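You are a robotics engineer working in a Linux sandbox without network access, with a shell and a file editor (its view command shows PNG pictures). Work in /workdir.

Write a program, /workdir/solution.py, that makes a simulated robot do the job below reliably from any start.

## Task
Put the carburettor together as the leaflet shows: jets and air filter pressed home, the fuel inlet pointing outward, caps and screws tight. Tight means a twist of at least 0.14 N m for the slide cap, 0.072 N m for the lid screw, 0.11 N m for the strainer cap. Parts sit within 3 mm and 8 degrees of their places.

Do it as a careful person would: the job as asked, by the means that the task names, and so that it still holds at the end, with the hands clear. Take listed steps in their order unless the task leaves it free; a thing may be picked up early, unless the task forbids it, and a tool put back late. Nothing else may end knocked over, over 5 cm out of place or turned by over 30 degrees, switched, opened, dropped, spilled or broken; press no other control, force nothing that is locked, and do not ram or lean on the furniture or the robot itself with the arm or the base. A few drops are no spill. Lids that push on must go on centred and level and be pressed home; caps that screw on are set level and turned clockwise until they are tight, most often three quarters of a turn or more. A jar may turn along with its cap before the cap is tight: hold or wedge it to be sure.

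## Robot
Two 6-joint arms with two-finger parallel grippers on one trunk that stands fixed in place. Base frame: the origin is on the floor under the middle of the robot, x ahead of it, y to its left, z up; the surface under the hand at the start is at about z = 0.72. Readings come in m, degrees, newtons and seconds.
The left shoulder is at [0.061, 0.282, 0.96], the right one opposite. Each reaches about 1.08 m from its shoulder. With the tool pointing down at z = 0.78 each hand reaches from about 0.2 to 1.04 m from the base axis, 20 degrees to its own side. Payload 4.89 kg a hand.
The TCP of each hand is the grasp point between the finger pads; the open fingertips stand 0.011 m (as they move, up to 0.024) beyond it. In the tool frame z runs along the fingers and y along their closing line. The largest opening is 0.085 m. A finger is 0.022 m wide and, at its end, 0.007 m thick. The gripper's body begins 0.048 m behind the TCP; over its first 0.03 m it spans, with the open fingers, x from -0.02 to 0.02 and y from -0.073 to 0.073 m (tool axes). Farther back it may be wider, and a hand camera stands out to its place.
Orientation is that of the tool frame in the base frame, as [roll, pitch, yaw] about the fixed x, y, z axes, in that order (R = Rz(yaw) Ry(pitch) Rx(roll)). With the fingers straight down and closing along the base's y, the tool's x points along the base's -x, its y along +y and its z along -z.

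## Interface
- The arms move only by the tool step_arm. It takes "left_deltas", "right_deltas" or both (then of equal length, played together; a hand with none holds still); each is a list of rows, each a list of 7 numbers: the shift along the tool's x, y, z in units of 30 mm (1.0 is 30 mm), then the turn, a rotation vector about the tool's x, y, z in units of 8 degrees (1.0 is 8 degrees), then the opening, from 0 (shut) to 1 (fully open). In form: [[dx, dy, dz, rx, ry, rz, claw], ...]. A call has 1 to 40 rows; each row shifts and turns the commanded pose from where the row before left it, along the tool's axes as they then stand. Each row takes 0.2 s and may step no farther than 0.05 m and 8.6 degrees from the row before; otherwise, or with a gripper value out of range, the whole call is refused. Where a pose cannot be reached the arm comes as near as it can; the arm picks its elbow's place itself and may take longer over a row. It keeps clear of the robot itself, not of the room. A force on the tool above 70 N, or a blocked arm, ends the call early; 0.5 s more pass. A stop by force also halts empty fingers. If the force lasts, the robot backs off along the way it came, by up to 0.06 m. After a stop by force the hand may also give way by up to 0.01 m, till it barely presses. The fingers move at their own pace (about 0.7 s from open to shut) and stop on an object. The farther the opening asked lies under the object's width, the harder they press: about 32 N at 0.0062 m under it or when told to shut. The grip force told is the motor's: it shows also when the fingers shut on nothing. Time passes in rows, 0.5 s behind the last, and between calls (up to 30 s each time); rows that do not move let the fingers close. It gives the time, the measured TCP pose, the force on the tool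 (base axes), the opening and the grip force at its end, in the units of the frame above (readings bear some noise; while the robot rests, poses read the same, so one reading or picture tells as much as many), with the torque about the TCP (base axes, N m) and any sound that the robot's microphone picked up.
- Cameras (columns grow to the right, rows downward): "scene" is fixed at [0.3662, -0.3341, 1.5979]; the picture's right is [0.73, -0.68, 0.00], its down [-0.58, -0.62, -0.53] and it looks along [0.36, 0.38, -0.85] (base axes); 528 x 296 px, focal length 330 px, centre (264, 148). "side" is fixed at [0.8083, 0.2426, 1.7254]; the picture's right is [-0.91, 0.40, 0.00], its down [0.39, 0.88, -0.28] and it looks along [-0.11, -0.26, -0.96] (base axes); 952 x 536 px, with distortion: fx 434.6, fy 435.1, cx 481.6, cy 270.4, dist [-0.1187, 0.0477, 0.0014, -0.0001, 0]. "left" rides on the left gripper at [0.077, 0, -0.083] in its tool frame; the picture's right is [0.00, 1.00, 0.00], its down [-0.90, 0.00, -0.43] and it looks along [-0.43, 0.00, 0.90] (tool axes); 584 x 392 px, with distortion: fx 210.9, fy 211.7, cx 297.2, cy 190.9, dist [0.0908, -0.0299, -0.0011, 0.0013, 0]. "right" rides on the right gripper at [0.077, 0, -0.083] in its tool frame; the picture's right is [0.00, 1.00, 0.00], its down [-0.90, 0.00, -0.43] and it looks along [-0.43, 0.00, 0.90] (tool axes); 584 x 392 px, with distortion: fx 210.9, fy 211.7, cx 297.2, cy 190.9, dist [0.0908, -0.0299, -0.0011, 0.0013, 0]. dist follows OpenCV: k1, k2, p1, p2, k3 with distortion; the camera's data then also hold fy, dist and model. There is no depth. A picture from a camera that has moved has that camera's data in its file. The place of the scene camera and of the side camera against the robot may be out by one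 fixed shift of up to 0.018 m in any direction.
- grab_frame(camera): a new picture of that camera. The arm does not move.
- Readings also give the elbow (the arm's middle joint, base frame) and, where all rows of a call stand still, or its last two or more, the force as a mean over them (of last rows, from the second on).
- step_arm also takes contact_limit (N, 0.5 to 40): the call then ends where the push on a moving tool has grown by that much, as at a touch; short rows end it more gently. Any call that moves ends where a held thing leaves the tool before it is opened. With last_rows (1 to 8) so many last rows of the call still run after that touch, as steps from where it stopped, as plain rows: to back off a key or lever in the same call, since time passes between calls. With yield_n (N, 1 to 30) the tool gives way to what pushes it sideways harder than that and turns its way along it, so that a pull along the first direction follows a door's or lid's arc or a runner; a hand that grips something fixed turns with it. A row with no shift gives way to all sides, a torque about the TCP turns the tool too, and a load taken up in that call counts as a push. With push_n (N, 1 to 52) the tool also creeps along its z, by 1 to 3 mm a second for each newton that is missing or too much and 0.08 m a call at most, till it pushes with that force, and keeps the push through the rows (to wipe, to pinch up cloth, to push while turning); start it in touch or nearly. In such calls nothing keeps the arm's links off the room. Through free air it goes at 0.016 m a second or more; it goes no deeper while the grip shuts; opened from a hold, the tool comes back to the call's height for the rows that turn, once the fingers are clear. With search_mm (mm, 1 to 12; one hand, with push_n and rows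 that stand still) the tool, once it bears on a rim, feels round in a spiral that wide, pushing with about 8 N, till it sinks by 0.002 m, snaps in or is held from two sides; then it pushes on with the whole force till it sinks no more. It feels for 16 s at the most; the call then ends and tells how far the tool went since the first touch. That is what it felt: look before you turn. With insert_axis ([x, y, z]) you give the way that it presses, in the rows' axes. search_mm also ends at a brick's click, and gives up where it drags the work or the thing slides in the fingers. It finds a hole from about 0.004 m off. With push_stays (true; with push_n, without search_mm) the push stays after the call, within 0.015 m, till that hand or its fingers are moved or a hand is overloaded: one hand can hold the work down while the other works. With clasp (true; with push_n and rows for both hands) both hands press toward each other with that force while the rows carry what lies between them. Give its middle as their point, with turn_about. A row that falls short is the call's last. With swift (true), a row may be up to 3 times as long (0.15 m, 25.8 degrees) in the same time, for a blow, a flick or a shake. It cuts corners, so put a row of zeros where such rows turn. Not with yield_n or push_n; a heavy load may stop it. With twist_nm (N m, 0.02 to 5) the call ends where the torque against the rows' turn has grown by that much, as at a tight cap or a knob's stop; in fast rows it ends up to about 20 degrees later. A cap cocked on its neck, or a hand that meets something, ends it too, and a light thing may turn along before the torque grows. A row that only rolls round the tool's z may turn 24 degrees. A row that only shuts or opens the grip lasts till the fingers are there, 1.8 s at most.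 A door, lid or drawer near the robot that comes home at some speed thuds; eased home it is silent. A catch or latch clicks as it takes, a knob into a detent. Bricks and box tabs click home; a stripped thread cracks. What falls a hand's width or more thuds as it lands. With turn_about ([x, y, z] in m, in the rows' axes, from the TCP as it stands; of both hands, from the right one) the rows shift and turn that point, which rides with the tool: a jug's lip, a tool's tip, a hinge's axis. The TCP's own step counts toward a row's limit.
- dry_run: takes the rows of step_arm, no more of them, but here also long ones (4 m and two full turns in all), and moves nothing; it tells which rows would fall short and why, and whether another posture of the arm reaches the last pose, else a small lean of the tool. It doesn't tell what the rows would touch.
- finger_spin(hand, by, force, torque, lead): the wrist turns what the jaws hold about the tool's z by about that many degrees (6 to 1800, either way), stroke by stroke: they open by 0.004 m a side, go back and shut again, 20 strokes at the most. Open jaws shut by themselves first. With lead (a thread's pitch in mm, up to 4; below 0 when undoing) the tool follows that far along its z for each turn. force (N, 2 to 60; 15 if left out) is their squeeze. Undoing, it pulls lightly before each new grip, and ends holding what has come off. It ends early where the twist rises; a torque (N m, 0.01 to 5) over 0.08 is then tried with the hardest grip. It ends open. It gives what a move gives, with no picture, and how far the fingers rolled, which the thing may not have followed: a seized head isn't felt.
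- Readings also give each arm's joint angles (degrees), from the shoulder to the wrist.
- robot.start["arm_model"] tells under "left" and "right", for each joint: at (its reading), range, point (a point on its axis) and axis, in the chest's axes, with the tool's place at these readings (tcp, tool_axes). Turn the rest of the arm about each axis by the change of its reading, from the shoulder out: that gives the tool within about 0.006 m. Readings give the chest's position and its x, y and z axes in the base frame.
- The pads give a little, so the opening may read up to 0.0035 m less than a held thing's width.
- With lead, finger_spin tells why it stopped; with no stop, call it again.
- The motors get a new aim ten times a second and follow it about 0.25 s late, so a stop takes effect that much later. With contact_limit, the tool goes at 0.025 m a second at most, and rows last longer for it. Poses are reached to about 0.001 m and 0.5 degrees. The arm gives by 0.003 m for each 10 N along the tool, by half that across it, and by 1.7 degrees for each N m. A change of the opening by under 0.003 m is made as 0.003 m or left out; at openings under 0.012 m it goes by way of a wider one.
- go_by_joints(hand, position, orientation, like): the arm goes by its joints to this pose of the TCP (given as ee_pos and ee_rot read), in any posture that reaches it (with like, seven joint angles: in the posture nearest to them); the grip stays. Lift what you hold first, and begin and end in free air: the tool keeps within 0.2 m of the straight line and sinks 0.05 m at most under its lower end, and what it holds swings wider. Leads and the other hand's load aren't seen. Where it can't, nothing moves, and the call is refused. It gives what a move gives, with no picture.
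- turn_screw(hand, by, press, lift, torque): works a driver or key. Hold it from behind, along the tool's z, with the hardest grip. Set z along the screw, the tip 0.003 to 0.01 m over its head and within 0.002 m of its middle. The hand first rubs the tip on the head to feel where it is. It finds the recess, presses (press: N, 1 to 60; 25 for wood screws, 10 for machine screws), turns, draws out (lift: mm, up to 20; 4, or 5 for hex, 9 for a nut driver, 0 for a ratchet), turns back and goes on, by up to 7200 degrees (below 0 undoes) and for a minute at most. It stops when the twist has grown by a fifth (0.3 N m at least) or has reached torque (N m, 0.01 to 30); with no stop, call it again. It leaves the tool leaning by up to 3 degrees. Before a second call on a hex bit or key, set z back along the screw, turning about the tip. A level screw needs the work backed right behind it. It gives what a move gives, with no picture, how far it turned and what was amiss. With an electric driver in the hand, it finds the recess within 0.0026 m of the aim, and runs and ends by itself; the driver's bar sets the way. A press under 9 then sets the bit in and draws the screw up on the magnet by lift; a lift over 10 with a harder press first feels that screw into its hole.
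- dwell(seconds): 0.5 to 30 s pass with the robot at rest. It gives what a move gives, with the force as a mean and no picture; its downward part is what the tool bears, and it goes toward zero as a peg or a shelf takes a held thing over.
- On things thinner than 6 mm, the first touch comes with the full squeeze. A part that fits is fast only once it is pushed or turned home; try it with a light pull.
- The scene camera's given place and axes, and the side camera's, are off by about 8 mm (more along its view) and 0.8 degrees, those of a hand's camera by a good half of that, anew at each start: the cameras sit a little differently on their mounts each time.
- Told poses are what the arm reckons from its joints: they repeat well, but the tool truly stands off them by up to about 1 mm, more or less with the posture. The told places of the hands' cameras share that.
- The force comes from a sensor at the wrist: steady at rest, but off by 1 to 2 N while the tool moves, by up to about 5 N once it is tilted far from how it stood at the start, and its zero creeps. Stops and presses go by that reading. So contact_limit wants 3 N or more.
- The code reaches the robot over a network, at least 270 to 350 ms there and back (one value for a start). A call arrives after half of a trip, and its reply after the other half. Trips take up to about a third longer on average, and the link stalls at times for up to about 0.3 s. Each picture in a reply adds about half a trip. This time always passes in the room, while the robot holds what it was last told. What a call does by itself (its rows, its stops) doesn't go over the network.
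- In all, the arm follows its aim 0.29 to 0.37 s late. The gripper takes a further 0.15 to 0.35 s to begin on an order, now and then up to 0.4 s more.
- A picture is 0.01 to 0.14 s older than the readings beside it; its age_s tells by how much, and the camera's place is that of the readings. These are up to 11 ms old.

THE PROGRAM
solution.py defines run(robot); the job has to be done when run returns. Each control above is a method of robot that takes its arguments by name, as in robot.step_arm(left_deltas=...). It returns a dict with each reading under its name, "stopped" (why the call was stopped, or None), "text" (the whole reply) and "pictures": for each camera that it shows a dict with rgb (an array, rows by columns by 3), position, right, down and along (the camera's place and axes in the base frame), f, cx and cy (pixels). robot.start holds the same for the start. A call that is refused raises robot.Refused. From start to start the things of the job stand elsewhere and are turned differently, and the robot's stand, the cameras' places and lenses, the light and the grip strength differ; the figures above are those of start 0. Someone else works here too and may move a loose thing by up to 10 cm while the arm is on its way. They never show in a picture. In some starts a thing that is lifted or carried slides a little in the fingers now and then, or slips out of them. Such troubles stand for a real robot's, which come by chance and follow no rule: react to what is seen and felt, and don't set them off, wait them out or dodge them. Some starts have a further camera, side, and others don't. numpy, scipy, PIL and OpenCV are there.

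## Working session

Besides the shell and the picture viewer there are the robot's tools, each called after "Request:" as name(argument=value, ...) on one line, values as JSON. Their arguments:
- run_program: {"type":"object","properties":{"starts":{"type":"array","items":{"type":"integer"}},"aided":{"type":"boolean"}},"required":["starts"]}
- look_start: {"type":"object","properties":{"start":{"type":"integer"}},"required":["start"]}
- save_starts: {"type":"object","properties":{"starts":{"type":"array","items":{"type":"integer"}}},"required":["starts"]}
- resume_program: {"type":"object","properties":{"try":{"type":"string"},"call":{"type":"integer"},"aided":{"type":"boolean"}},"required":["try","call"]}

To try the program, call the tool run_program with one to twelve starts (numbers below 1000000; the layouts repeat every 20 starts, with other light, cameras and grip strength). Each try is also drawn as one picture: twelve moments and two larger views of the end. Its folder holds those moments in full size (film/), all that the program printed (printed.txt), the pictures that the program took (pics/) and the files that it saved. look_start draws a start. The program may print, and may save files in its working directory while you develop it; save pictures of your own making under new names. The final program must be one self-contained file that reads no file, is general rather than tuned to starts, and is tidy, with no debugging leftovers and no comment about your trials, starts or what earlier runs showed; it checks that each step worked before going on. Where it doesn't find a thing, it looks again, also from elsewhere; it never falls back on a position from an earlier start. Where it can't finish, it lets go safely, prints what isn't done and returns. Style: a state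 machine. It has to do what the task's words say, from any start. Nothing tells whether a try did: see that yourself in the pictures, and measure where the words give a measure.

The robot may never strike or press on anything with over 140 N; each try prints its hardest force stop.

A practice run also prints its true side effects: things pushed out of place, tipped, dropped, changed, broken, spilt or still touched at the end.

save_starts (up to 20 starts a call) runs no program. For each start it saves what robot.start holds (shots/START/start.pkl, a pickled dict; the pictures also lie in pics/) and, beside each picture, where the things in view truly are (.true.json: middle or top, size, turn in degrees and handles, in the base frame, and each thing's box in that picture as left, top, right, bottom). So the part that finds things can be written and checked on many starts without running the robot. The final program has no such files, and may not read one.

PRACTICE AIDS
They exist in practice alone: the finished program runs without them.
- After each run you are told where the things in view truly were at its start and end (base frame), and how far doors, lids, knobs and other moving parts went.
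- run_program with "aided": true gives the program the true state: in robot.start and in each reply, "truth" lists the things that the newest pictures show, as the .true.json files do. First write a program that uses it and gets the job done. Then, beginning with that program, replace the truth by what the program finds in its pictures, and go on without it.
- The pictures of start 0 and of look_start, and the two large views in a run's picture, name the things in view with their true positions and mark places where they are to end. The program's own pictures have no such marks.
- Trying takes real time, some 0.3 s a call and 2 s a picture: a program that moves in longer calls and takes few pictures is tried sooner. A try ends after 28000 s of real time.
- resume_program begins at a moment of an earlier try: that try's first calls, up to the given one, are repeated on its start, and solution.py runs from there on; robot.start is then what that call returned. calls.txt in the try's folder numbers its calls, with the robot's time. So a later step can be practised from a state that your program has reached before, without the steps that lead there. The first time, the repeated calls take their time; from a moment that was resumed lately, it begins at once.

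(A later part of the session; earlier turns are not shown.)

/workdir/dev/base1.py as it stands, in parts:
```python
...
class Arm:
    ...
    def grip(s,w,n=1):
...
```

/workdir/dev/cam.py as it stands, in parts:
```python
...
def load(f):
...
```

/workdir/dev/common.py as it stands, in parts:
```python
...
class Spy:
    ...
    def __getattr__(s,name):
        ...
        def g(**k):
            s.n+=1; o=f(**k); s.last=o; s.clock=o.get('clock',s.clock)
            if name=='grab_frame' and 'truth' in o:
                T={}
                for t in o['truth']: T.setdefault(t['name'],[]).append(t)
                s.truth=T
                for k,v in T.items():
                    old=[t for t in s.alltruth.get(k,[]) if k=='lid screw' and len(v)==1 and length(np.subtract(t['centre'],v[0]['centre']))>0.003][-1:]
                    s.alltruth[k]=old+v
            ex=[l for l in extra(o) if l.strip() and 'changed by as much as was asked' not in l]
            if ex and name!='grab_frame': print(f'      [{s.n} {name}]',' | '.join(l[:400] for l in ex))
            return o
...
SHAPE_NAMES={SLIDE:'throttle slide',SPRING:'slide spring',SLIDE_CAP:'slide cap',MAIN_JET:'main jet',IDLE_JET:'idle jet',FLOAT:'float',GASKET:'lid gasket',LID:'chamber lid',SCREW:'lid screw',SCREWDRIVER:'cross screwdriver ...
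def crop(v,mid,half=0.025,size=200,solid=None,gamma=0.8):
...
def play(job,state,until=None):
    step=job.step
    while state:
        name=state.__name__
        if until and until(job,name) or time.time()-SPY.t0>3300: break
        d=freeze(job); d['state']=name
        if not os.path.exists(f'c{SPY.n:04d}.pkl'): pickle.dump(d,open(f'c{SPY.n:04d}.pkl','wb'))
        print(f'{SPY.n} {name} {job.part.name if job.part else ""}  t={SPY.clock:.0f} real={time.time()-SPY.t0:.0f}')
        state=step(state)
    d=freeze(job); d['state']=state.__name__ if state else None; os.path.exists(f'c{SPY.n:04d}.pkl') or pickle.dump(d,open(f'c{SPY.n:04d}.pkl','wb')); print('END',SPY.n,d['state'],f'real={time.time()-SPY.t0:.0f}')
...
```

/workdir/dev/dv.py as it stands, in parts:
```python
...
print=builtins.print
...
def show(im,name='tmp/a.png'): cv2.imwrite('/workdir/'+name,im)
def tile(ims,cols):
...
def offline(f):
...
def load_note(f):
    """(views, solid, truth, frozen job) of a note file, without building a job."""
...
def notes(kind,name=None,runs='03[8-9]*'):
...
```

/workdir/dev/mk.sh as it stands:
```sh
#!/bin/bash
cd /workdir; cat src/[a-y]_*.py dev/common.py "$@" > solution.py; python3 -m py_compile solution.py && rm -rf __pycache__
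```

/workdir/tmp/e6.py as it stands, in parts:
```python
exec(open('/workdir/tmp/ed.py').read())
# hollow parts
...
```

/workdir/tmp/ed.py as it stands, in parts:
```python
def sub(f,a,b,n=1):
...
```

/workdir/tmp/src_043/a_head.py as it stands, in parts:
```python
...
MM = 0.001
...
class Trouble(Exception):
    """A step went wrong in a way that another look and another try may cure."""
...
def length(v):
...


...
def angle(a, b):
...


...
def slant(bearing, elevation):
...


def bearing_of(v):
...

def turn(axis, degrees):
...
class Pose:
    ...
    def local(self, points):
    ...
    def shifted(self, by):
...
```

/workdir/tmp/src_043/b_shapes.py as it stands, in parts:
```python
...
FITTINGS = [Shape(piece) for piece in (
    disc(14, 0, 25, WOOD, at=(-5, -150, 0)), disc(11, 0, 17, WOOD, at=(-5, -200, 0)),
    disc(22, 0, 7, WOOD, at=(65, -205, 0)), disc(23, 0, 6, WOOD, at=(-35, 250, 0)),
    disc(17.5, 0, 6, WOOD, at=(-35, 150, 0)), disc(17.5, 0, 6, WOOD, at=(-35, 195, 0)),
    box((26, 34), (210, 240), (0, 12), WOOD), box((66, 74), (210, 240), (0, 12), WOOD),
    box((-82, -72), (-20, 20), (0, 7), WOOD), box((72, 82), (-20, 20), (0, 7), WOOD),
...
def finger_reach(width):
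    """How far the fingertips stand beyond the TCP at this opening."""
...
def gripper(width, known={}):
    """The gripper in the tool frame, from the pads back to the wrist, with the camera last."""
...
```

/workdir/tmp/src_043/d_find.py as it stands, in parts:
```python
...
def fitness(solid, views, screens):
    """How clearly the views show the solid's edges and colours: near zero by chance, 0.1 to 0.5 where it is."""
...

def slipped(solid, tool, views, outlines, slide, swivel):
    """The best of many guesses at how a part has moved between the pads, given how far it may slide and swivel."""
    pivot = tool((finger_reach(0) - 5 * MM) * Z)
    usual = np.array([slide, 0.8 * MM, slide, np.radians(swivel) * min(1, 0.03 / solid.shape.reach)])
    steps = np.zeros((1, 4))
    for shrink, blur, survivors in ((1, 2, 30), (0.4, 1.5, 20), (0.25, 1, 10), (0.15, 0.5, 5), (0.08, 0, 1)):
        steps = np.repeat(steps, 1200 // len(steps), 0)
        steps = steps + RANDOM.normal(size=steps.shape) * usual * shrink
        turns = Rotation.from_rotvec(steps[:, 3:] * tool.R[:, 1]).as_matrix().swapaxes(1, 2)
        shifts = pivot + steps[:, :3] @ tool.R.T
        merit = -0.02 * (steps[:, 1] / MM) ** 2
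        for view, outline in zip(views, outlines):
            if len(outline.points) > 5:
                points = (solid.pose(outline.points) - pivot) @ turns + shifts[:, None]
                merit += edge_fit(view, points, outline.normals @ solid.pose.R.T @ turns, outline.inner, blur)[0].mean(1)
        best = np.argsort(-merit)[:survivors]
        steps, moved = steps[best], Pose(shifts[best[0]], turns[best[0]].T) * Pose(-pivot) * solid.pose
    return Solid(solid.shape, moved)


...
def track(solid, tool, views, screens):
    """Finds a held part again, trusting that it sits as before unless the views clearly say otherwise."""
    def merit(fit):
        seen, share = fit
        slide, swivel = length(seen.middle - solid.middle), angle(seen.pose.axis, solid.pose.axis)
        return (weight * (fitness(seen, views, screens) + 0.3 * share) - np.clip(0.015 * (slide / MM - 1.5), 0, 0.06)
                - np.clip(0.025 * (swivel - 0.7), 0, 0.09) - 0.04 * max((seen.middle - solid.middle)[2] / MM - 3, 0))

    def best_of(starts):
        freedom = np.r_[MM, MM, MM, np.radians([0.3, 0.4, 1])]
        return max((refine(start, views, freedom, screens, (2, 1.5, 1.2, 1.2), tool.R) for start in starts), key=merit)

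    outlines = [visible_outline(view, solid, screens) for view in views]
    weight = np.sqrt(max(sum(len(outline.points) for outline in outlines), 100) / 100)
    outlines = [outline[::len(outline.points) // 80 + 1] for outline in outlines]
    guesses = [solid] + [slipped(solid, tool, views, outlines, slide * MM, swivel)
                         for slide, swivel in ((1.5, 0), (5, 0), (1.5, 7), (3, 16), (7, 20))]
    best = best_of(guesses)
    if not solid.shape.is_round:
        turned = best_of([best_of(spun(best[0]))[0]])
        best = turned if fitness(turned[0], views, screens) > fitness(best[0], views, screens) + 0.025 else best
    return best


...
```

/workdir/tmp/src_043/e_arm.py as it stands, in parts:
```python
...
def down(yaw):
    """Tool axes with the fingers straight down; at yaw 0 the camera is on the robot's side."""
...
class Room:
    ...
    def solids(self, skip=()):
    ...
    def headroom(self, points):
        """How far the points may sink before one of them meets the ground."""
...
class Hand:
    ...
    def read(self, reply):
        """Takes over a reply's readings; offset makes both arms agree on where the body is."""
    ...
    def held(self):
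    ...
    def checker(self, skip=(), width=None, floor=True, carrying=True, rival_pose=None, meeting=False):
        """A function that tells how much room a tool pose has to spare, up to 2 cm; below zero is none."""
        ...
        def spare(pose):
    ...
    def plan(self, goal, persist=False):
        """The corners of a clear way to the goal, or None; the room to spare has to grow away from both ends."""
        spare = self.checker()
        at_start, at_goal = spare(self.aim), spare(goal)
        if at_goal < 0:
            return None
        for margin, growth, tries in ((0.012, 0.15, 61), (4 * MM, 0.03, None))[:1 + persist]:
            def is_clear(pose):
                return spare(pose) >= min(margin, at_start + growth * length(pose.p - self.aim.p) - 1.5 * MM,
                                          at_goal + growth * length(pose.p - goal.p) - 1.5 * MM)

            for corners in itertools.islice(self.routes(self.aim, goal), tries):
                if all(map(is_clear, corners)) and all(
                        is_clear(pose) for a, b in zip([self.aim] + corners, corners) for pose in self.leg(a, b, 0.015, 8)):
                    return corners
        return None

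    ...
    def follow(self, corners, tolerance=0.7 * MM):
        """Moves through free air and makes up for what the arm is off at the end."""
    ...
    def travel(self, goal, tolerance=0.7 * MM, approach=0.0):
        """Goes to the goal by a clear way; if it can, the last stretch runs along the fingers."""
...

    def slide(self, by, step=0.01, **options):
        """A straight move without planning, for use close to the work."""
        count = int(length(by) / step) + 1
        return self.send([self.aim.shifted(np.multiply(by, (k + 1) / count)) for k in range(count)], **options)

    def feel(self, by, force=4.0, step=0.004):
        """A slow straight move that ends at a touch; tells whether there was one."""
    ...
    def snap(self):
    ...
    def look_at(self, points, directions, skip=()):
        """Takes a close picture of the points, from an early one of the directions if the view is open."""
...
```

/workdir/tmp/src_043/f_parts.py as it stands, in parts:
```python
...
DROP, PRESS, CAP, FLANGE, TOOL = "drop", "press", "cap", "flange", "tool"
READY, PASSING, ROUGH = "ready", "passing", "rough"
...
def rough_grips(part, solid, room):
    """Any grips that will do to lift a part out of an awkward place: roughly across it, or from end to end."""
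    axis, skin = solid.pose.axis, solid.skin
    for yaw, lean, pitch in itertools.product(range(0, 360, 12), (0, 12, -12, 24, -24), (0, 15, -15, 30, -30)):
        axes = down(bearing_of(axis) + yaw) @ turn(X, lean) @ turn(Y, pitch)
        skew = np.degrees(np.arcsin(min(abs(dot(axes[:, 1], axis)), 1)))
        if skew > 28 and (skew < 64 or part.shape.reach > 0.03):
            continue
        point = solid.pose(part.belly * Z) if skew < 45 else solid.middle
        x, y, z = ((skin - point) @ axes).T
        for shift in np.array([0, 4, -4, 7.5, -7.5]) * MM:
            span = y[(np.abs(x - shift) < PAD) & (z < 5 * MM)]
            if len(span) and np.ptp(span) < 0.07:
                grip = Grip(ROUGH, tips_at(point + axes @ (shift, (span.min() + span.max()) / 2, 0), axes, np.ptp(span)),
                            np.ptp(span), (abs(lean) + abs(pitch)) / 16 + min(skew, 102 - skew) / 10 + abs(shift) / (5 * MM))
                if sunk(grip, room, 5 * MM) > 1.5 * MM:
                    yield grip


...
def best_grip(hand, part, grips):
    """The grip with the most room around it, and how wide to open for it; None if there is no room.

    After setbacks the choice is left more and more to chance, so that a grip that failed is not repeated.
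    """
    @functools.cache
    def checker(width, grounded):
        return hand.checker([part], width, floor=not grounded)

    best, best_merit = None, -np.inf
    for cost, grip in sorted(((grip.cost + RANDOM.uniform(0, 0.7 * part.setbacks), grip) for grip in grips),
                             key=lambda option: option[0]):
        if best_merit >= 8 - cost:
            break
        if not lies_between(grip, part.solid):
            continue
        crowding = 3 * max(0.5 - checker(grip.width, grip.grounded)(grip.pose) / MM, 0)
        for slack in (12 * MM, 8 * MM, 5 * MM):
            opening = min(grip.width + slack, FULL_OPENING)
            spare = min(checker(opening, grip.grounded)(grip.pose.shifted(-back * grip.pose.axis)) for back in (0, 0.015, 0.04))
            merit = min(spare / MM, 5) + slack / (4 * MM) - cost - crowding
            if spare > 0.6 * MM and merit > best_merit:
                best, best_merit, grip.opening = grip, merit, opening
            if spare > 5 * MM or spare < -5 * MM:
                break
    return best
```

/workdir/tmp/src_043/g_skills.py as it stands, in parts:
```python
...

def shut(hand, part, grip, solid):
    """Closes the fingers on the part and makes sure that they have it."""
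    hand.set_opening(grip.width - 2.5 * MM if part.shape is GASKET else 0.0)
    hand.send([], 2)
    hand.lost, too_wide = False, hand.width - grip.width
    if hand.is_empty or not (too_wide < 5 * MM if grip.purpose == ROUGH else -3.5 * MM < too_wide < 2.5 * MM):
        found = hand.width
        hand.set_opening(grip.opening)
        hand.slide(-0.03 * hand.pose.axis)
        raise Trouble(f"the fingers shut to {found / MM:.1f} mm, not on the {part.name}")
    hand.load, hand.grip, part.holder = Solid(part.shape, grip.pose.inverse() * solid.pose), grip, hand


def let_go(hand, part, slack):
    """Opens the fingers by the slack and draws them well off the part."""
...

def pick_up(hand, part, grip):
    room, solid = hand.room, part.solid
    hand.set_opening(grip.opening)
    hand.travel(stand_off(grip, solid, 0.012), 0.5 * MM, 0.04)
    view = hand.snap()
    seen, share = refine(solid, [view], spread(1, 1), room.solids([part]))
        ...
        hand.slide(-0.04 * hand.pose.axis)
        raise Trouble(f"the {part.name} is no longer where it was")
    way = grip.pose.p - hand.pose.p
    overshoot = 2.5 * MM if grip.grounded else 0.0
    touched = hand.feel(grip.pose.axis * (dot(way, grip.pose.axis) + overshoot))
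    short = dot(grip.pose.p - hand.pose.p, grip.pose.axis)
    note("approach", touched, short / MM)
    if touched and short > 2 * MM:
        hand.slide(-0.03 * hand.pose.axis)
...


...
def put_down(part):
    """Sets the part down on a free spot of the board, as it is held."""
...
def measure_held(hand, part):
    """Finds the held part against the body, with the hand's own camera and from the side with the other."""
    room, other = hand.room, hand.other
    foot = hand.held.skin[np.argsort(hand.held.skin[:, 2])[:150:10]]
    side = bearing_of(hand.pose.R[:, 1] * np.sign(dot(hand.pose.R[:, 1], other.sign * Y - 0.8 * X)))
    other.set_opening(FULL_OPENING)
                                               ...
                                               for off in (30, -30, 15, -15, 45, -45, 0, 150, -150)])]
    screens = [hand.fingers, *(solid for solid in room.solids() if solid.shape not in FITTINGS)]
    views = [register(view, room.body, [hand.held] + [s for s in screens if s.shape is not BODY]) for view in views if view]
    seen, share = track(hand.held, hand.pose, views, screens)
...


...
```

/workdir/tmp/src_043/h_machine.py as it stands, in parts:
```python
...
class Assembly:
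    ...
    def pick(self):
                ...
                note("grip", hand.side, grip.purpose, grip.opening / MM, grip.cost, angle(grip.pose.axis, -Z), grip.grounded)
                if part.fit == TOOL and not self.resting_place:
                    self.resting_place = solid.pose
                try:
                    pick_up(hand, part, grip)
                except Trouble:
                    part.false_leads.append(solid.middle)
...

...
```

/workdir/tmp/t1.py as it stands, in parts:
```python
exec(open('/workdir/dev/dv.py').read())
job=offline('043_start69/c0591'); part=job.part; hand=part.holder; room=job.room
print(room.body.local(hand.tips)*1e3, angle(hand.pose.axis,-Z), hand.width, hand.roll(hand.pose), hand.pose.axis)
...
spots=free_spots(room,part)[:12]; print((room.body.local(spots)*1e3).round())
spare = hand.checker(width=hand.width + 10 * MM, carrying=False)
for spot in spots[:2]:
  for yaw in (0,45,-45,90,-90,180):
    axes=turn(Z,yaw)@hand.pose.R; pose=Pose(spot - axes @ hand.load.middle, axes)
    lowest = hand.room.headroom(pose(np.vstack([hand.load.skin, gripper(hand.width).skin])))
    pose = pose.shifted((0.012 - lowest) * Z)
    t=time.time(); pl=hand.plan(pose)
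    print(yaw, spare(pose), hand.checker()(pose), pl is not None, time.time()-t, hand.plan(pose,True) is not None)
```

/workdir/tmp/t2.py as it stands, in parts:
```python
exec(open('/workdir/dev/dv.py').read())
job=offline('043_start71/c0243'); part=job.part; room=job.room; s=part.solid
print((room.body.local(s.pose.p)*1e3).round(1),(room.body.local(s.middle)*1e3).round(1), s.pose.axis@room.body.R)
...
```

View /workdir/tmp/a.png

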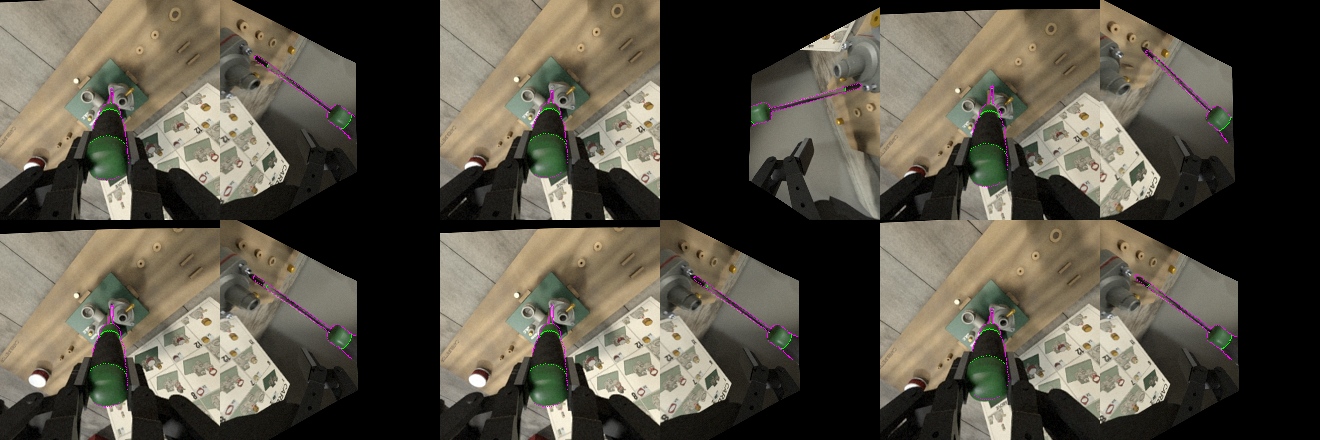

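```bash
cd /workdir && cat tmp/ed.py && cat > tmp/e1.py <<'EOF'
exec(open('/workdir/tmp/ed.py').read())
sub('g','''    spare = hand.checker(width=hand.width + 10 * MM, carrying=False)
    for pose in poses:
        lowest = hand.room.headroom(pose(np.vstack([hand.load.skin, gripper(hand.width).skin])))
        pose = pose.shifted((0.012 - lowest) * Z)
        if spare(pose) > 6 * MM and hand.plan(pose):
            hand.travel(pose)
            hand.feel(-0.016 * Z)
            let_go(hand, part, 10 * MM)
            return
    raise Trouble(f"there is no room to put the {part.name} down")
''','''    spare, skin = hand.checker(width=hand.width + 10 * MM, carrying=False), np.vstack([hand.load.skin, gripper(hand.width).skin])
    poses = (pose.shifted((0.012 - hand.room.headroom(pose(skin))) * Z) for pose in poses)
    if not hand.reach_any((pose for pose in poses if spare(pose) > 6 * MM), 0.7 * MM):
        raise Trouble(f"there is no room to put the {part.name} down")
    hand.feel(-0.016 * Z)
    let_go(hand, part, 10 * MM)
''')
sub('e','''        spare = self.checker()
        poses = list(itertools.islice((pose for pose in poses if spare(pose) >= margin), 12))
        for pose, persist in [(pose, False) for pose in poses] + [(pose, True) for pose in poses[:2]]:
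            corners = self.plan(pose, persist)
            if corners:
                self.follow(corners, 0.01)
                return self.snap()
        return None
''','''        spare = self.checker()
        return self.snap() if self.reach_any((pose for pose in poses if spare(pose) >= margin), 0.01) else None
''')
sub('e','''    def slide(self, by, step=0.01, **options):''','''    def reach_any(self, poses, tolerance):
        """Goes to an early one of the poses that has a clear way; tells whether one had."""
        poses = list(itertools.islice(poses, 12))
        for pose, persist in [(pose, False) for pose in poses] + [(pose, True) for pose in poses[:3]]:
            corners = self.plan(pose, persist)
            if corners:
                self.follow(corners, tolerance)
                return True
        return False

    def slide(self, by, step=0.01, **options):''')
sub('f','''    axis, skin = solid.pose.axis, solid.skin
    for yaw, lean, pitch in itertools.product(range(0, 360, 12), (0, 12, -12, 24, -24), (0, 15, -15, 30, -30)):
        axes = down(bearing_of(axis) + yaw) @ turn(X, lean) @ turn(Y, pitch)
''','''    axis, skin = solid.pose.axis, solid.skin
    yaws = np.r_[bearing_of(axis) + np.arange(0, 360, 12), bearing_of(room.body.R[:, 0]) + np.arange(0, 360, 90)]
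    for yaw, lean, pitch in itertools.product(yaws, (0, 12, -12, 24, -24), (0, 15, -15, 30, -30)):
        axes = down(yaw) @ turn(X, lean) @ turn(Y, pitch)
''')
sub('f','''        for shift in np.array([0, 4, -4, 7.5, -7.5]) * MM:''','''        for shift in np.linspace(-7.5 * MM, 7.5 * MM, 5 if lean else 13):''')
sub('f','''    After setbacks the choice is left more and more to chance, so that a grip that failed is not repeated.
''','''    After setbacks the choice is left more and more to chance, so that a grip that failed is not repeated,
    and a rough grip may graze what stands beside the part.
''')
sub('f','''            if spare > 0.6 * MM and merit > best_merit:''','''            if spare > (0.6 - 0.5 * min(part.setbacks, 5) * (grip.purpose == ROUGH)) * MM and merit > best_merit:''')
sub('g','''    """Finds the held part against the body, with the hand's own camera and from the side with the other."""''',
'''    """Finds the held part against the body, with the hand's own camera and from the side with the other.

    The long screwdriver, and a part that has given trouble, are looked at from a second side.
    """''')
sub('g','''    screens = [hand.fingers, *(solid for solid in room.solids() if solid.shape not in FITTINGS)]
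''','''    if views[1] and (part.fit == TOOL or part.setbacks > 1):
        side = bearing_of(views[1].pose.p - foot[0])
        views.append(other.look_at(foot, [slant(side + off, 32) for off in (70, -70, 55, -55, 90, -90, 40, -40)]))
    screens = [hand.fingers, *(solid for solid in room.solids() if solid.shape not in FITTINGS)]
''')
EOF
python3 tmp/e1.py && python3 tmp/t2.py && cat > tmp/t3.py <<'EOF'
exec(open('/workdir/dev/dv.py').read())
job=offline('043_start69/c0591'); part=job.part; hand=part.holder
t=time.time(); put_down(part); print(job.room.body.local(part.solid.middle), time.time()-t)
job=offline('043_start71/c0243'); part=job.part; room=job.room; s=part.solid
for sb in (0,1,3):
  part.setbacks=sb
  for hand in job.hands:
    t=time.time(); g=best_grip(hand,part,rough_grips(part,s,room))
    print(sb,hand.side,g and (room.body.local(g.pose(finger_reach(g.width)*Z))*1e3,g.pose.axis,g.pose.R[:,1],g.width,g.opening,g.cost),time.time()-t)
EOF
python3 tmp/t3.py
```

```text
def sub(f,a,b,n=1):
    f=f if '/' in f else [g for g in __import__('glob').glob('/workdir/src/*.py') if g.split('/')[-1].startswith(f)][0]
    s=open(f).read(); assert s.count(a)>=1,(f,a[:80]); assert n==0 or s.count(a)==1,('several',f,a[:80]); open(f,'w').write(s.replace(a,b))
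def between(f,a,b,new):
    f=f if '/' in f else [g for g in __import__('glob').glob('/workdir/src/*.py') if g.split('/')[-1].startswith(f)][0]
    s=open(f).read(); i=s.index(a); j=s.index(b,i+1) if b else len(s); open(f,'w').write(s[:i]+new+s[j:])
[122.4 122.6  -8.9] [130.  105.8  -7.2] [ 0.414  -0.9055  0.0934]
leaflet [148.6581  50.9994 -11.9997] [[ 0.87 -0.01  0.5 ]
 [ 0.01  1.    0.01]
 [-0.5  -0.    0.87]]
0.007184302113437589 1.0046306127081683e-05
right True
stem 0 0
rough 22 22
    -73.4 6.3 0.8 31.7 [ 0.5  -0.   -0.87] [0. 1. 0.] True
    -73.4 6.3 0.8 31.7 [ 0.5  -0.   -0.87] [-0. -1.  0.] True
    -103.6 4.7 0.9 36.9 [ 0.26 -0.   -0.97] [0. 1. 0.] True
    -103.6 4.7 0.9 36.9 [ 0.26 -0.   -0.97] [-0. -1.  0.] True
    -104.0 3.6 0.9 35.2 [ 0.26 -0.   -0.97] [0. 1. 0.] True
    -104.0 3.6 0.9 35.2 [ 0.26 -0.   -0.97] [-0. -1.  0.] True
left True
stem 0 0
rough 22 22
    3.6 6.3 0.8 31.7 [ 0.5  -0.   -0.87] [0. 1. 0.] True
    2.7 4.7 0.9 36.9 [ 0.26 -0.   -0.97] [0. 1. 0.] True
    2.1 4.1 0.9 36.9 [ 0.  0. -1.] [0. 1. 0.] True
    1.6 3.6 0.9 35.2 [ 0.26 -0.   -0.97] [0. 1. 0.] True
    1.1 3.1 0.9 36.9 [ 0.  0. -1.] [0. 1. 0.] True
    0.5 2.5 0.8 31.7 [ 0.26 -0.   -0.97] [0. 1. 0.] True
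[-0.0999  0.2201 -0.0006] 15.729900121688843
0 right None 1.2152116298675537
0 left (array([132.5479, 105.2124, -11.7046]), array([ 0.,  0., -1.]), array([0., 1., 0.]), np.float64(0.03694909052614175), np.float64(0.048949090526141756), np.float64(4.211282942315672)) 1.4083876609802246
1 right None 0.9795627593994141
1 left (array([132.5479, 105.2124, -11.7046]), array([ 0.,  0., -1.]), array([0., 1., 0.]), np.float64(0.03694909052614175), np.float64(0.048949090526141756), np.float64(4.211282942315672)) 1.3023321628570557
3 right None 0.9845278263092041
3 left (array([132.5479, 105.2124, -11.7046]), array([ 0.,  0., -1.]), array([0., 1., 0.]), np.float64(0.03694909052614175), np.float64(0.048949090526141756), np.float64(4.211282942315672)) 1.2868437767028809
```

```bash
cd /workdir && sed -n 288,345p runs/043_start66/log.txt | cut -c1-200; echo; sed -n 160,185p runs/043_start75/log.txt | cut -c1-200
```

```text
764 locate strainer  t=2385 real=2131
   770: locate 3 0.92 0.34  | err [-0.3  0.6  0.3] tilt 0/0
770 pick strainer  t=2414 real=2143
   770: grip right ready 24.00 0 0.01 False 
   777: pre-grasp 0.69 0.39  | err [-0.3  0.4  0. ] tilt 0/0
   778: approach False 0.05 
781 carry strainer  t=2446 real=2153
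781 align strainer  t=2446 real=2153
   789: held 2 0.51 [-8.3 -8.8 -4.6]mm [ 0. -0.  0.]deg  | err [-8.1 -8.6 -3.5] tilt 0/1
   796: held 2 0.55 [-3.  -3.7 -0.2]mm [ 0. -0. -0.]deg  | err [-11.1 -12.1  -4.5] tilt 0/1
798 insert strainer  t=2511 real=2200
   803: lowered False [ 0.14 54.35 94.67] [-0.3  0.4 -0.4] 
803 release strainer  t=2520 real=2204
      [804 step_arm] heard: thud
805 press_home strainer  t=2524 real=2206
   808: touch -6.70 -6.70 [-0.7  0.2 -0.5] 
   TRUE fuel strainer [171.2 173.7  -6.1] 166.0 90 [-14.   2.]
press_home: the strainer is not on its seat
810 recover strainer  t=2533 real=2210
812 locate strainer  t=2537 real=2211
   821: locate failed 0.37  | err [-231.1  -89.2   23.8] tilt 64/90
locate: the strainer is not to be seen
821 recover strainer  t=2562 real=2236
823 survey strainer  t=2573 real=2238
   857: survey air filter 1.32 [  30.08 -363.64   19.29]  | err [-0.1  0.7 -1.6] tilt 0/0
   857: survey strainer cap 1.58 [ 49.99 324.43   8.32]  | err [-0.2  0.7 -0.6] tilt 0/0
   857: survey strainer 0.62 [178.28 -69.55  -6.03]  | err [   7.1 -243.2    0.1] tilt 90/90
857 choose strainer  t=2651 real=2289
857 locate strainer  t=2651 real=2289
   864: locate failed 0.52  | err [   7.8 -209.6    0.3] tilt 90/90
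locate: the strainer is not to be seen
864 recover strainer  t=2680 real=2314
866 survey strainer  t=2689 real=2316
   903: survey air filter 1.21 [  30.01 -363.72   19.66]  | err [-0.2  0.6 -1.3] tilt 0/0
   903: survey strainer cap 1.58 [ 50.13 324.36   8.34]  | err [-0.1  0.7 -0.6] tilt 0/0
   903: survey strainer 1.01 [170.5  173.66  -6.34]  | err [-0.7 -0.  -0.3] tilt 90/90
903 choose strainer  t=2779 real=2357
903 locate strainer  t=2779 real=2357
   912: locate 3 1.18 0.12  | err [-0.6 -0.1 -0.3] tilt 90/90
912 pick strainer  t=2819 real=2371
   912: grip left rough 32.99 4.24 15.00 True 
   918: pre-grasp 0.92 0.59  | err [-0.4  0.2 -0.8] tilt 90/90
   919: approach True 15.91 
pick: the fingers met something over the strainer
920 recover strainer  t=2845 real=2382
922 locate strainer  t=2847 real=2383
   931: locate 3 1.10 0.21  | err [-0.6  0.1 -0.3] tilt 90/90
931 pick strainer  t=2880 real=2397
   932: grip left rough 33.14 3.54 15.00 True 
   938: pre-grasp 0.70 0.65  | err [-0.2 -0.3 -0.6] tilt 90/90
   939: approach False -1.94 
942 carry strainer  t=2916 real=2415
942 set_aside strainer  t=2916 real=2415
949 locate strainer  t=2932 real=2424
   956: locate 3 1.17 1.57  | err [ 0.   0.9 -0.3] tilt 90/90
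956 pick strainer  t=2960 real=2435
   956: grip left passing 24.00 0.00 0.00 True 
   962: pre-grasp 0.64 0.51  | err [-0.   0.7 -0.8] tilt 90/90

   457: pre-grasp 0.96 0.67  | err [ 0.5 -1.1 -0.5] tilt 1/0
   458: approach False -0.35 
461 carry gasket  t=1235 real=1195
461 align gasket  t=1235 real=1195
   470: held 2 0.74 [ 2.4 -0.8 -0.4]mm [-0.2 -0.1 -0.4]deg  | err [-0.3 -0.5 -0.7] tilt 0/1
471 insert gasket  t=1277 real=1236
      [472 step_arm] stopped in row 3 (left hand): the held thing left the tool; the commanded pose is now the measured one
insert: the left arm did not get through: stopped in row 3 (left hand): the held thing left the tool; the commanded pose is now the measured one
472 recover gasket  t=1278 real=1237
474 press_home gasket  t=1281 real=1238
   TRUE lid gasket [ 0.2 54.3 75.1] 85.0 0 [74. 75.]
475 inspect gasket  t=1281 real=1240
   482: seated 3 0.91  | err [ 0.1 -0.4 -1.3] tilt 1/0
   482: off [ 0.4 -0.2 -0.1]mm [-1.1 -0.1 -5.3]deg 
   489: squeezed 47.60 [-0.5  0.7 -0.2] 
   497: squeezed 48.10 [-0.8 -1.8  0. ] 
   508: seated 3 0.89  | err [-0.2 -0.5 -1.2] tilt 1/0
   508: off [ 0.1 -0.3 -0.1]mm [-1.2 -0.2  0.4]deg 
508 choose gasket  t=1368 real=1300
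508 locate lid  t=1368 real=1300
   515: locate 3 0.96 0.69  | err [ 0.  -1.2 -0. ] tilt 0/0
515 pick lid  t=1391 real=1315
   515: grip left ready 30.00 0.00 0.04 False 
   518: pre-grasp 0.61 0.66  | err [-0.5 -1.5  0.3] tilt 1/0
   519: approach False 0.84 
522 carry lid  t=1412 real=1328
```

```bash
cd /workdir && cat > tmp/t4.py <<'EOF'
exec(open('/workdir/dev/dv.py').read())
ims=[]
for n in (789,796):
    views,solid,truth,job=load_note(f'runs/043_start66/n{n:04d}_held.pkl')
    t=truth['fuel strainer'][0]['centre']
    ims+=[crop(v,t,0.035,330,solid) for v in views]
show(tile(ims,4))
EOF
python3 tmp/t4.py
```

```text
(no output)
```

View /workdir/tmp/a.png

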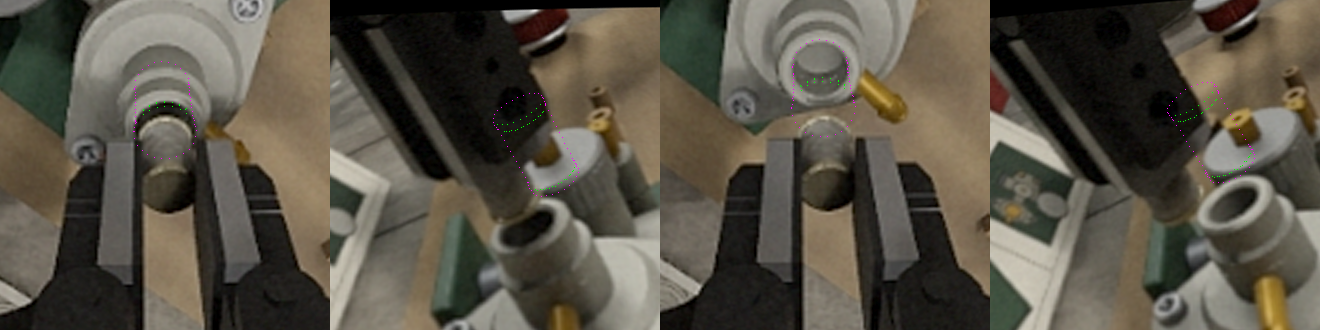

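```bash
cd /workdir && cat > tmp/t5.py <<'EOF'
import re,glob,numpy as np
rows=[];N=0
for f in sorted(glob.glob('runs/04[013]_*/log.txt')):
    part=''
    for l in open(f):
        m=re.match(r'\d+ (align|hand_over|put_back) (.*?)  t=',l)
        if m: part=m.group(2)
        m=re.match(r'\s+(\d+): (held|passing) (\d) ([\d.]+) \[(.*?)\]mm \[(.*?)\]deg\s+\| err \[(.*?)\] tilt (\S+)',l)
        if m:
            N+=1
            s,r,e=(np.array(m.group(k).split(),float) for k in (5,6,7))
            if part=='screwdriver': continue
            if np.linalg.norm(s)>4 or np.linalg.norm(e[:2])>2.5 or np.linalg.norm(r[:2])>3: print(f[5:16],m.group(1),m.group(2),part,m.group(4),s,r,'err',e,m.group(8))
print(N)
EOF
python3 tmp/t5.py
```

```text
040_start30 617 held near lid screw 0.55 [0.1 0.1 1. ] [ 0.  0. -0.] err [ 4.5 -1.3 -0.3] 0/6
040_start30 844 held near lid screw 0.64 [0.6 0.2 0. ] [ -8.6 -14.7  -0. ] err [-1.1  1.6 -0.2] 17/0
040_start30 853 held near lid screw 0.62 [ 0.7  0.9 -3.2] [ 0. -0.  0.] err [ 4.9  2.2 -2.8] 0/17
040_start34 538 passing near lid screw 0.63 [-0.6 -0.6  0.9] [-1.3 -0.1 -0.1] err [-0.9 -2.9  0.9] 39/40
040_start34 560 passing near lid screw 0.66 [-0.2 -0.1  0.5] [-0.4 -0.  -0. ] err [-1.1 -3.   1.3] 39/40
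040_start39 856 held strainer 0.65 [-1.  -0.2 -4.2] [-0.1  0.  -0. ] err [-1.   0.7 -4. ] 0/1
040_start39 897 held strainer cap 0.65 [ 0.3 -1.1  0.2] [2.4 2.4 0. ] err [-0.1  0.2 -2. ] 3/0
040_start42 187 held spring 0.64 [-2.3  0.2  3.8] [-1.7 -1.8  0. ] err [-2.7  1.8  3.1] 2/1
041_start61 956 held air filter 0.59 [ 0.  -0.6 -7.6] [-1.4  0.8  0.1] err [-0.2  0.1 -1.4] 1/0
041_start64 579 held near lid screw 0.51 [ 1.2 -2.5 -0.5] [ 0. -0.  0.] err [-1.  -2.9  0.6] 0/0
041_start64 656 held far lid screw 0.73 [ 1.1 -2.3 -0.2] [-0.  0. -0.] err [ 0.5 -2.6 -0.6] 0/1
041_start64 919 held strainer cap 0.79 [ 0.9  1.1 -1.3] [ 2.5  2.5 -0. ] err [ 0.9 -0.4 -2. ] 3/0
041_start70 585 held near lid screw 0.50 [ 0.4 -0.1  0.4] [ 0. -0.  0.] err [0.  4.4 0.3] 0/14
041_start70 814 held near lid screw 0.59 [-3.9  1.1  0.5] [ 0. -0.  0.] err [-2.9  1.1 -1.2] 0/18
041_start74 610 passing near lid screw 0.66 [-0.8 -1.3  1.2] [ 0.  -0.  -0.1] err [-2.4 -1.3  0.8] 40/39
041_start77 371 passing idle jet 0.63 [-0.7  5.5 -2.7] [-0.  -0.1 -0.1] err [ 1.8  3.5 -3.1] 45/42
041_start77 392 held idle jet 0.75 [-1.3 -0.4  4.7] [ 0.  -0.1 -0. ] err [-0.7  0.3 -0.2] 0/0
041_start79 817 held strainer 0.59 [-8.7 -8.  -5.7] [ 0. -0.  0.] err [-6.9 -8.4 -4.9] 0/0
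041_start79 828 held strainer 0.53 [ -4.1  -4.3 -12. ] [ 0. -0. -0.] err [-11.4 -12.3 -17.2] 0/0
041_start79 837 held strainer 0.63 [ -3.4  -3.  -14.7] [ 0. -0.  0.] err [-14.  -15.9 -32.1] 0/0
043_start66 789 held strainer 0.51 [-8.3 -8.8 -4.6] [ 0. -0.  0.] err [-8.1 -8.6 -3.5] 0/1
043_start66 796 held strainer 0.55 [-3.  -3.7 -0.2] [ 0. -0. -0.] err [-11.1 -12.1  -4.5] 0/1
043_start69 430 held float 0.68 [1.  0.3 1.1] [ 2.3 -2.   0.1] err [ 0.4 -1.   0.5] 3/1
043_start72 1055 held strainer cap 0.72 [-0.5 -0.2 -5.7] [ 0.   0.1 -0. ] err [-0.5  0.1 -2.3] 0/1
043_start76 885 held strainer cap 0.72 [ 1.  -1.6  0.7] [-3.8 -3.9  0. ] err [ 0.5  0.2 -0.6] 5/0
564
```

```bash
cd /workdir && nproc && cat > tmp/e2.py <<'EOF'
exec(open('/workdir/tmp/ed.py').read())
sub('d','''    """Finds a held part again, trusting that it sits as before unless the views clearly say otherwise."""
    def merit(fit):
        seen, share = fit
        slide, swivel = length(seen.middle - solid.middle), angle(seen.pose.axis, solid.pose.axis)
        return (weight * (fitness(seen, views, screens) + 0.3 * share) - np.clip(0.015 * (slide / MM - 1.5), 0, 0.06)
                - np.clip(0.025 * (swivel - 0.7), 0, 0.09) - 0.04 * max((seen.middle - solid.middle)[2] / MM - 3, 0))
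''','''    """Finds a held part again, trusting that it sits as before unless the views clearly say otherwise.

    It may swivel between the pads or slide downward, but hardly slides up or sideways.
    """
    def merit(fit):
        seen, share = fit
        slide, swivel = (seen.middle - solid.middle) / MM, angle(seen.pose.axis, solid.pose.axis)
        sideways = length((seen.pose(solid.pose.local(pinch_point(tool))) - pinch_point(tool))[:2]) / MM
        doubt = (np.clip(0.015 * (length(slide) - 1.5), 0, 0.06) + np.clip(0.025 * (swivel - 0.7), 0, 0.09)
                 + 0.04 * max(slide[2] - 3, 0) + 0.025 * max(sideways - 3, 0))
        return weight * (fitness(seen, views, screens) + 0.3 * share) - doubt
''')
sub('d','''def slipped(solid,''','''def pinch_point(tool):
    return tool((finger_reach(0) - 5 * MM) * Z)


def slipped(solid,''')
sub('d','''    pivot = tool((finger_reach(0) - 5 * MM) * Z)
''','''    pivot = pinch_point(tool)
''')
sub('g','''def pick_up(hand, part, grip):
    room, solid = hand.room, part.solid
''','''def close_in(hand, part, grip):
    """Brings the open fingers over the part and makes sure that it is still there."""
    room, solid = hand.room, part.solid
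''')
sub('g','''        raise Trouble(f"the {part.name} is no longer where it was")
    way = ''','''        raise Trouble(f"the {part.name} is no longer where it was")


def pick_up(hand, part, grip):
    """Lowers the open fingers round the part by feel, shuts them and lifts it."""
    way = ''')
sub('g','''    shut(hand, part, grip, solid)
    if hand.slide(0.03 * Z):''','''    shut(hand, part, grip, part.solid)
    if hand.slide(0.03 * Z):''')
sub('h','''                if part.fit == TOOL and not self.resting_place:
                    self.resting_place = solid.pose
                try:
                    pick_up(hand, part, grip)
''','''                try:
                    close_in(hand, part, grip)
                    if part.fit == TOOL and not self.resting_place:
                        self.resting_place = solid.pose
                    pick_up(hand, part, grip)
''')
EOF
python3 tmp/e2.py; cat > tmp/t6.py <<'EOF'
exec(open('/workdir/dev/dv.py').read())
import multiprocessing as mp
def one(f):
    job,views,old=offline(f[len('/workdir/runs/'):-4]); part=job.part; hand=part.holder
    truth=pickle.load(open(f,'rb'))['truth']; 
    if not truth.get(SHAPE_NAMES[old.shape]): return ''
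    t=min((np.array(t['centre']) for t in truth[SHAPE_NAMES[old.shape]]),key=lambda c:length(c-hand.held.middle))
    screens=[hand.fingers]+([s for s in job.room.solids() if s.shape not in FITTINGS] if 'held' in f else [])
    seen,share=track(hand.held,hand.pose,views,screens)
    return f'{f[14:]} {part.name} prior {((hand.held.middle-t)*1e3).round(1)} old {((old.middle-t)*1e3).round(1)} new {((seen.middle-t)*1e3).round(1)} {share:.2f}'
fs=notes('held','fuel strainer','04[13]_*')+['/workdir/runs/'+s+'.pkl' for s in ('041_start61/n0956_held','043_start72/n1055_held','041_start77/n0371_passing','043_start72/n0736_held','043_start72/n0719_held')]
with mp.Pool(4) as p:
    for r in p.imap(one,fs): print(r)
EOF
time python3 tmp/t6.py
```

```text
2
041_start61/n0850_held.pkl strainer prior [ 1.5 -0.6  0.1] old [ 0.2 -0.  -0.8] new [ 0.2 -0.  -0.7] 0.74
041_start62/n0821_held.pkl strainer prior [ 1.6 -1.2 -0.1] old [-0.6 -0.8 -1.3] new [-0.6 -0.8 -1.3] 0.74
041_start64/n0858_held.pkl strainer prior [-1.1 -0.4  0.2] old [ 0.3 -1.5 -0.5] new [ 0.3 -1.4 -0.6] 0.67
041_start68/n0845_held.pkl strainer prior [-0.1  0.2  0.3] old [ 1.4 -0.3 -0.8] new [ 1.5 -0.3 -0.7] 0.75
041_start78/n0877_held.pkl strainer prior [ 1.2 -0.5  0.2] old [ 0.6  0.4 -0.7] new [ 0.6  0.3 -0.6] 0.77
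041_start79/n0817_held.pkl strainer prior [ 1.9 -0.4  0.8] old [-6.9 -8.4 -4.9] new [ 0.3 -0.8 -1.2] 0.77
041_start79/n0828_held.pkl strainer prior [-7.3 -7.9 -5.2] old [-11.4 -12.3 -17.2] new [-11.4 -12.3 -17. ] 0.49
041_start79/n0837_held.pkl strainer prior [-10.6 -12.9 -17.4] old [-14.  -15.9 -32.1] new [-14.  -15.9 -32.2] 0.64
041_start79/n0929_held.pkl strainer prior [ 1.  -0.9 -0.6] old [ 0.8 -0.2 -1.1] new [ 0.7 -0.1 -1. ] 0.77
043_start60/n0818_held.pkl strainer prior [ 0.1 -0.5 -0.2] old [-0.2  0.1 -3. ] new [-0.5 -0.2 -0.9] 0.74
043_start65/n0883_held.pkl strainer prior [ 1.3 -1.   0.8] old [-0.2  0.3  0.5] new [-0.2  0.3  0.5] 0.78
043_start66/n0789_held.pkl strainer prior [0.2 0.3 1.1] old [-8.1 -8.6 -3.5] new [ 0.1  0.7 -1.5] 0.67
043_start66/n0796_held.pkl strainer prior [-8.1 -8.4 -4.3] old [-11.1 -12.1  -4.5] new [-8.3 -8.2 -4.6] 0.47
043_start66/n0987_held.pkl strainer prior [ 0.7  0.9 -1.1] old [ 1.   1.7 -2. ] new [ 1.   1.7 -2.1] 0.78
043_start67/n0839_held.pkl strainer prior [ 1.4 -0.1  0.4] old [ 0.5  1.3 -0.3] new [ 0.5  1.3 -0.3] 0.74
043_start72/n1013_held.pkl strainer prior [0.5 0.2 0.1] old [-1.1 -0.9 -1.4] new [-1.1 -0.9 -1.4] 0.62
043_start73/n0862_held.pkl strainer prior [ 1.  -1.3 -0.7] old [ 0.3  0.6 -0.8] new [ 0.3  0.6 -0.8] 0.77
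043_start75/n0878_held.pkl strainer prior [-2.3  0.8 -0.4] old [-0.5 -0.  -1.8] new [-0.5 -0.  -1.8] 0.72
043_start76/n0845_held.pkl strainer prior [0.5 0.6 0.8] old [-0.1  0.8 -1. ] new [-0.1  0.8 -0.9] 0.65
041_start61/n0956_held.pkl air filter prior [-0.5  0.2  6.2] old [-0.2  0.1 -1.4] new [-0.2  0.1 -1.4] 0.60
043_start72/n1055_held.pkl strainer cap prior [0.1 0.3 3.5] old [-0.5  0.1 -2.3] new [-0.5  0.2 -2.3] 0.66
041_start77/n0371_passing.pkl idle jet prior [ 2.5 -2.1 -0.4] old [ 1.8  3.5 -3.1] new [ 2.   3.8 -3.4] 0.63
043_start72/n0736_held.pkl screwdriver prior [ 9.7 -2.6 -0.7] old [2.  5.8 0.9] new [2.  5.7 0.8] 0.57
043_start72/n0719_held.pkl screwdriver prior [0.7 3.8 0.7] old [ 1.5  1.9 -0.8] new [ 1.4  2.1 -1. ] 0.68
real	0m24.196s
user	0m46.172s
sys	0m0.309s
```

```bash
cd /workdir && for d in runs/043_*; do echo -n "$d $(grep -c TRUE $d/log.txt) $(ls $d/pics | grep -c side); "; done; echo; for s in $(ls shots); do echo -n "$s:$(ls shots/$s/pics | grep -c side.png) "; done; echo; cat dev/full.py; df -h /workdir | tail -1; du -sh runs
```

```text
runs/043_start60 19 32; runs/043_start65 19 32; runs/043_start66 20 34; runs/043_start67 19 32; runs/043_start69 8 18; runs/043_start71 3 8; runs/043_start72 33 46; runs/043_start73 19 32; runs/043_start75 21 34; runs/043_start76 19 32; 
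0:1 1:1 10:1 11:1 12:1 13:1 14:1 15:1 16:1 17:1 18:1 19:1 2:1 3:1 4:1 5:1 6:1 7:1 8:1 9:1 
def run(robot):
    play(*begin(robot))
/dev/vda        252G  6.8G   75G   9% /
5.2G	runs
```

```bash
cd /workdir && sed -i "s/ and 'changed by as much as was asked' not in l\]/ and 'changed by as much as was asked' not in l and not l.startswith('stops so far')]/; s/time.time()-SPY.t0>3300/time.time()-SPY.t0>3900/" dev/common.py && dev/mk.sh dev/full.py
```

```text
(no output)
```

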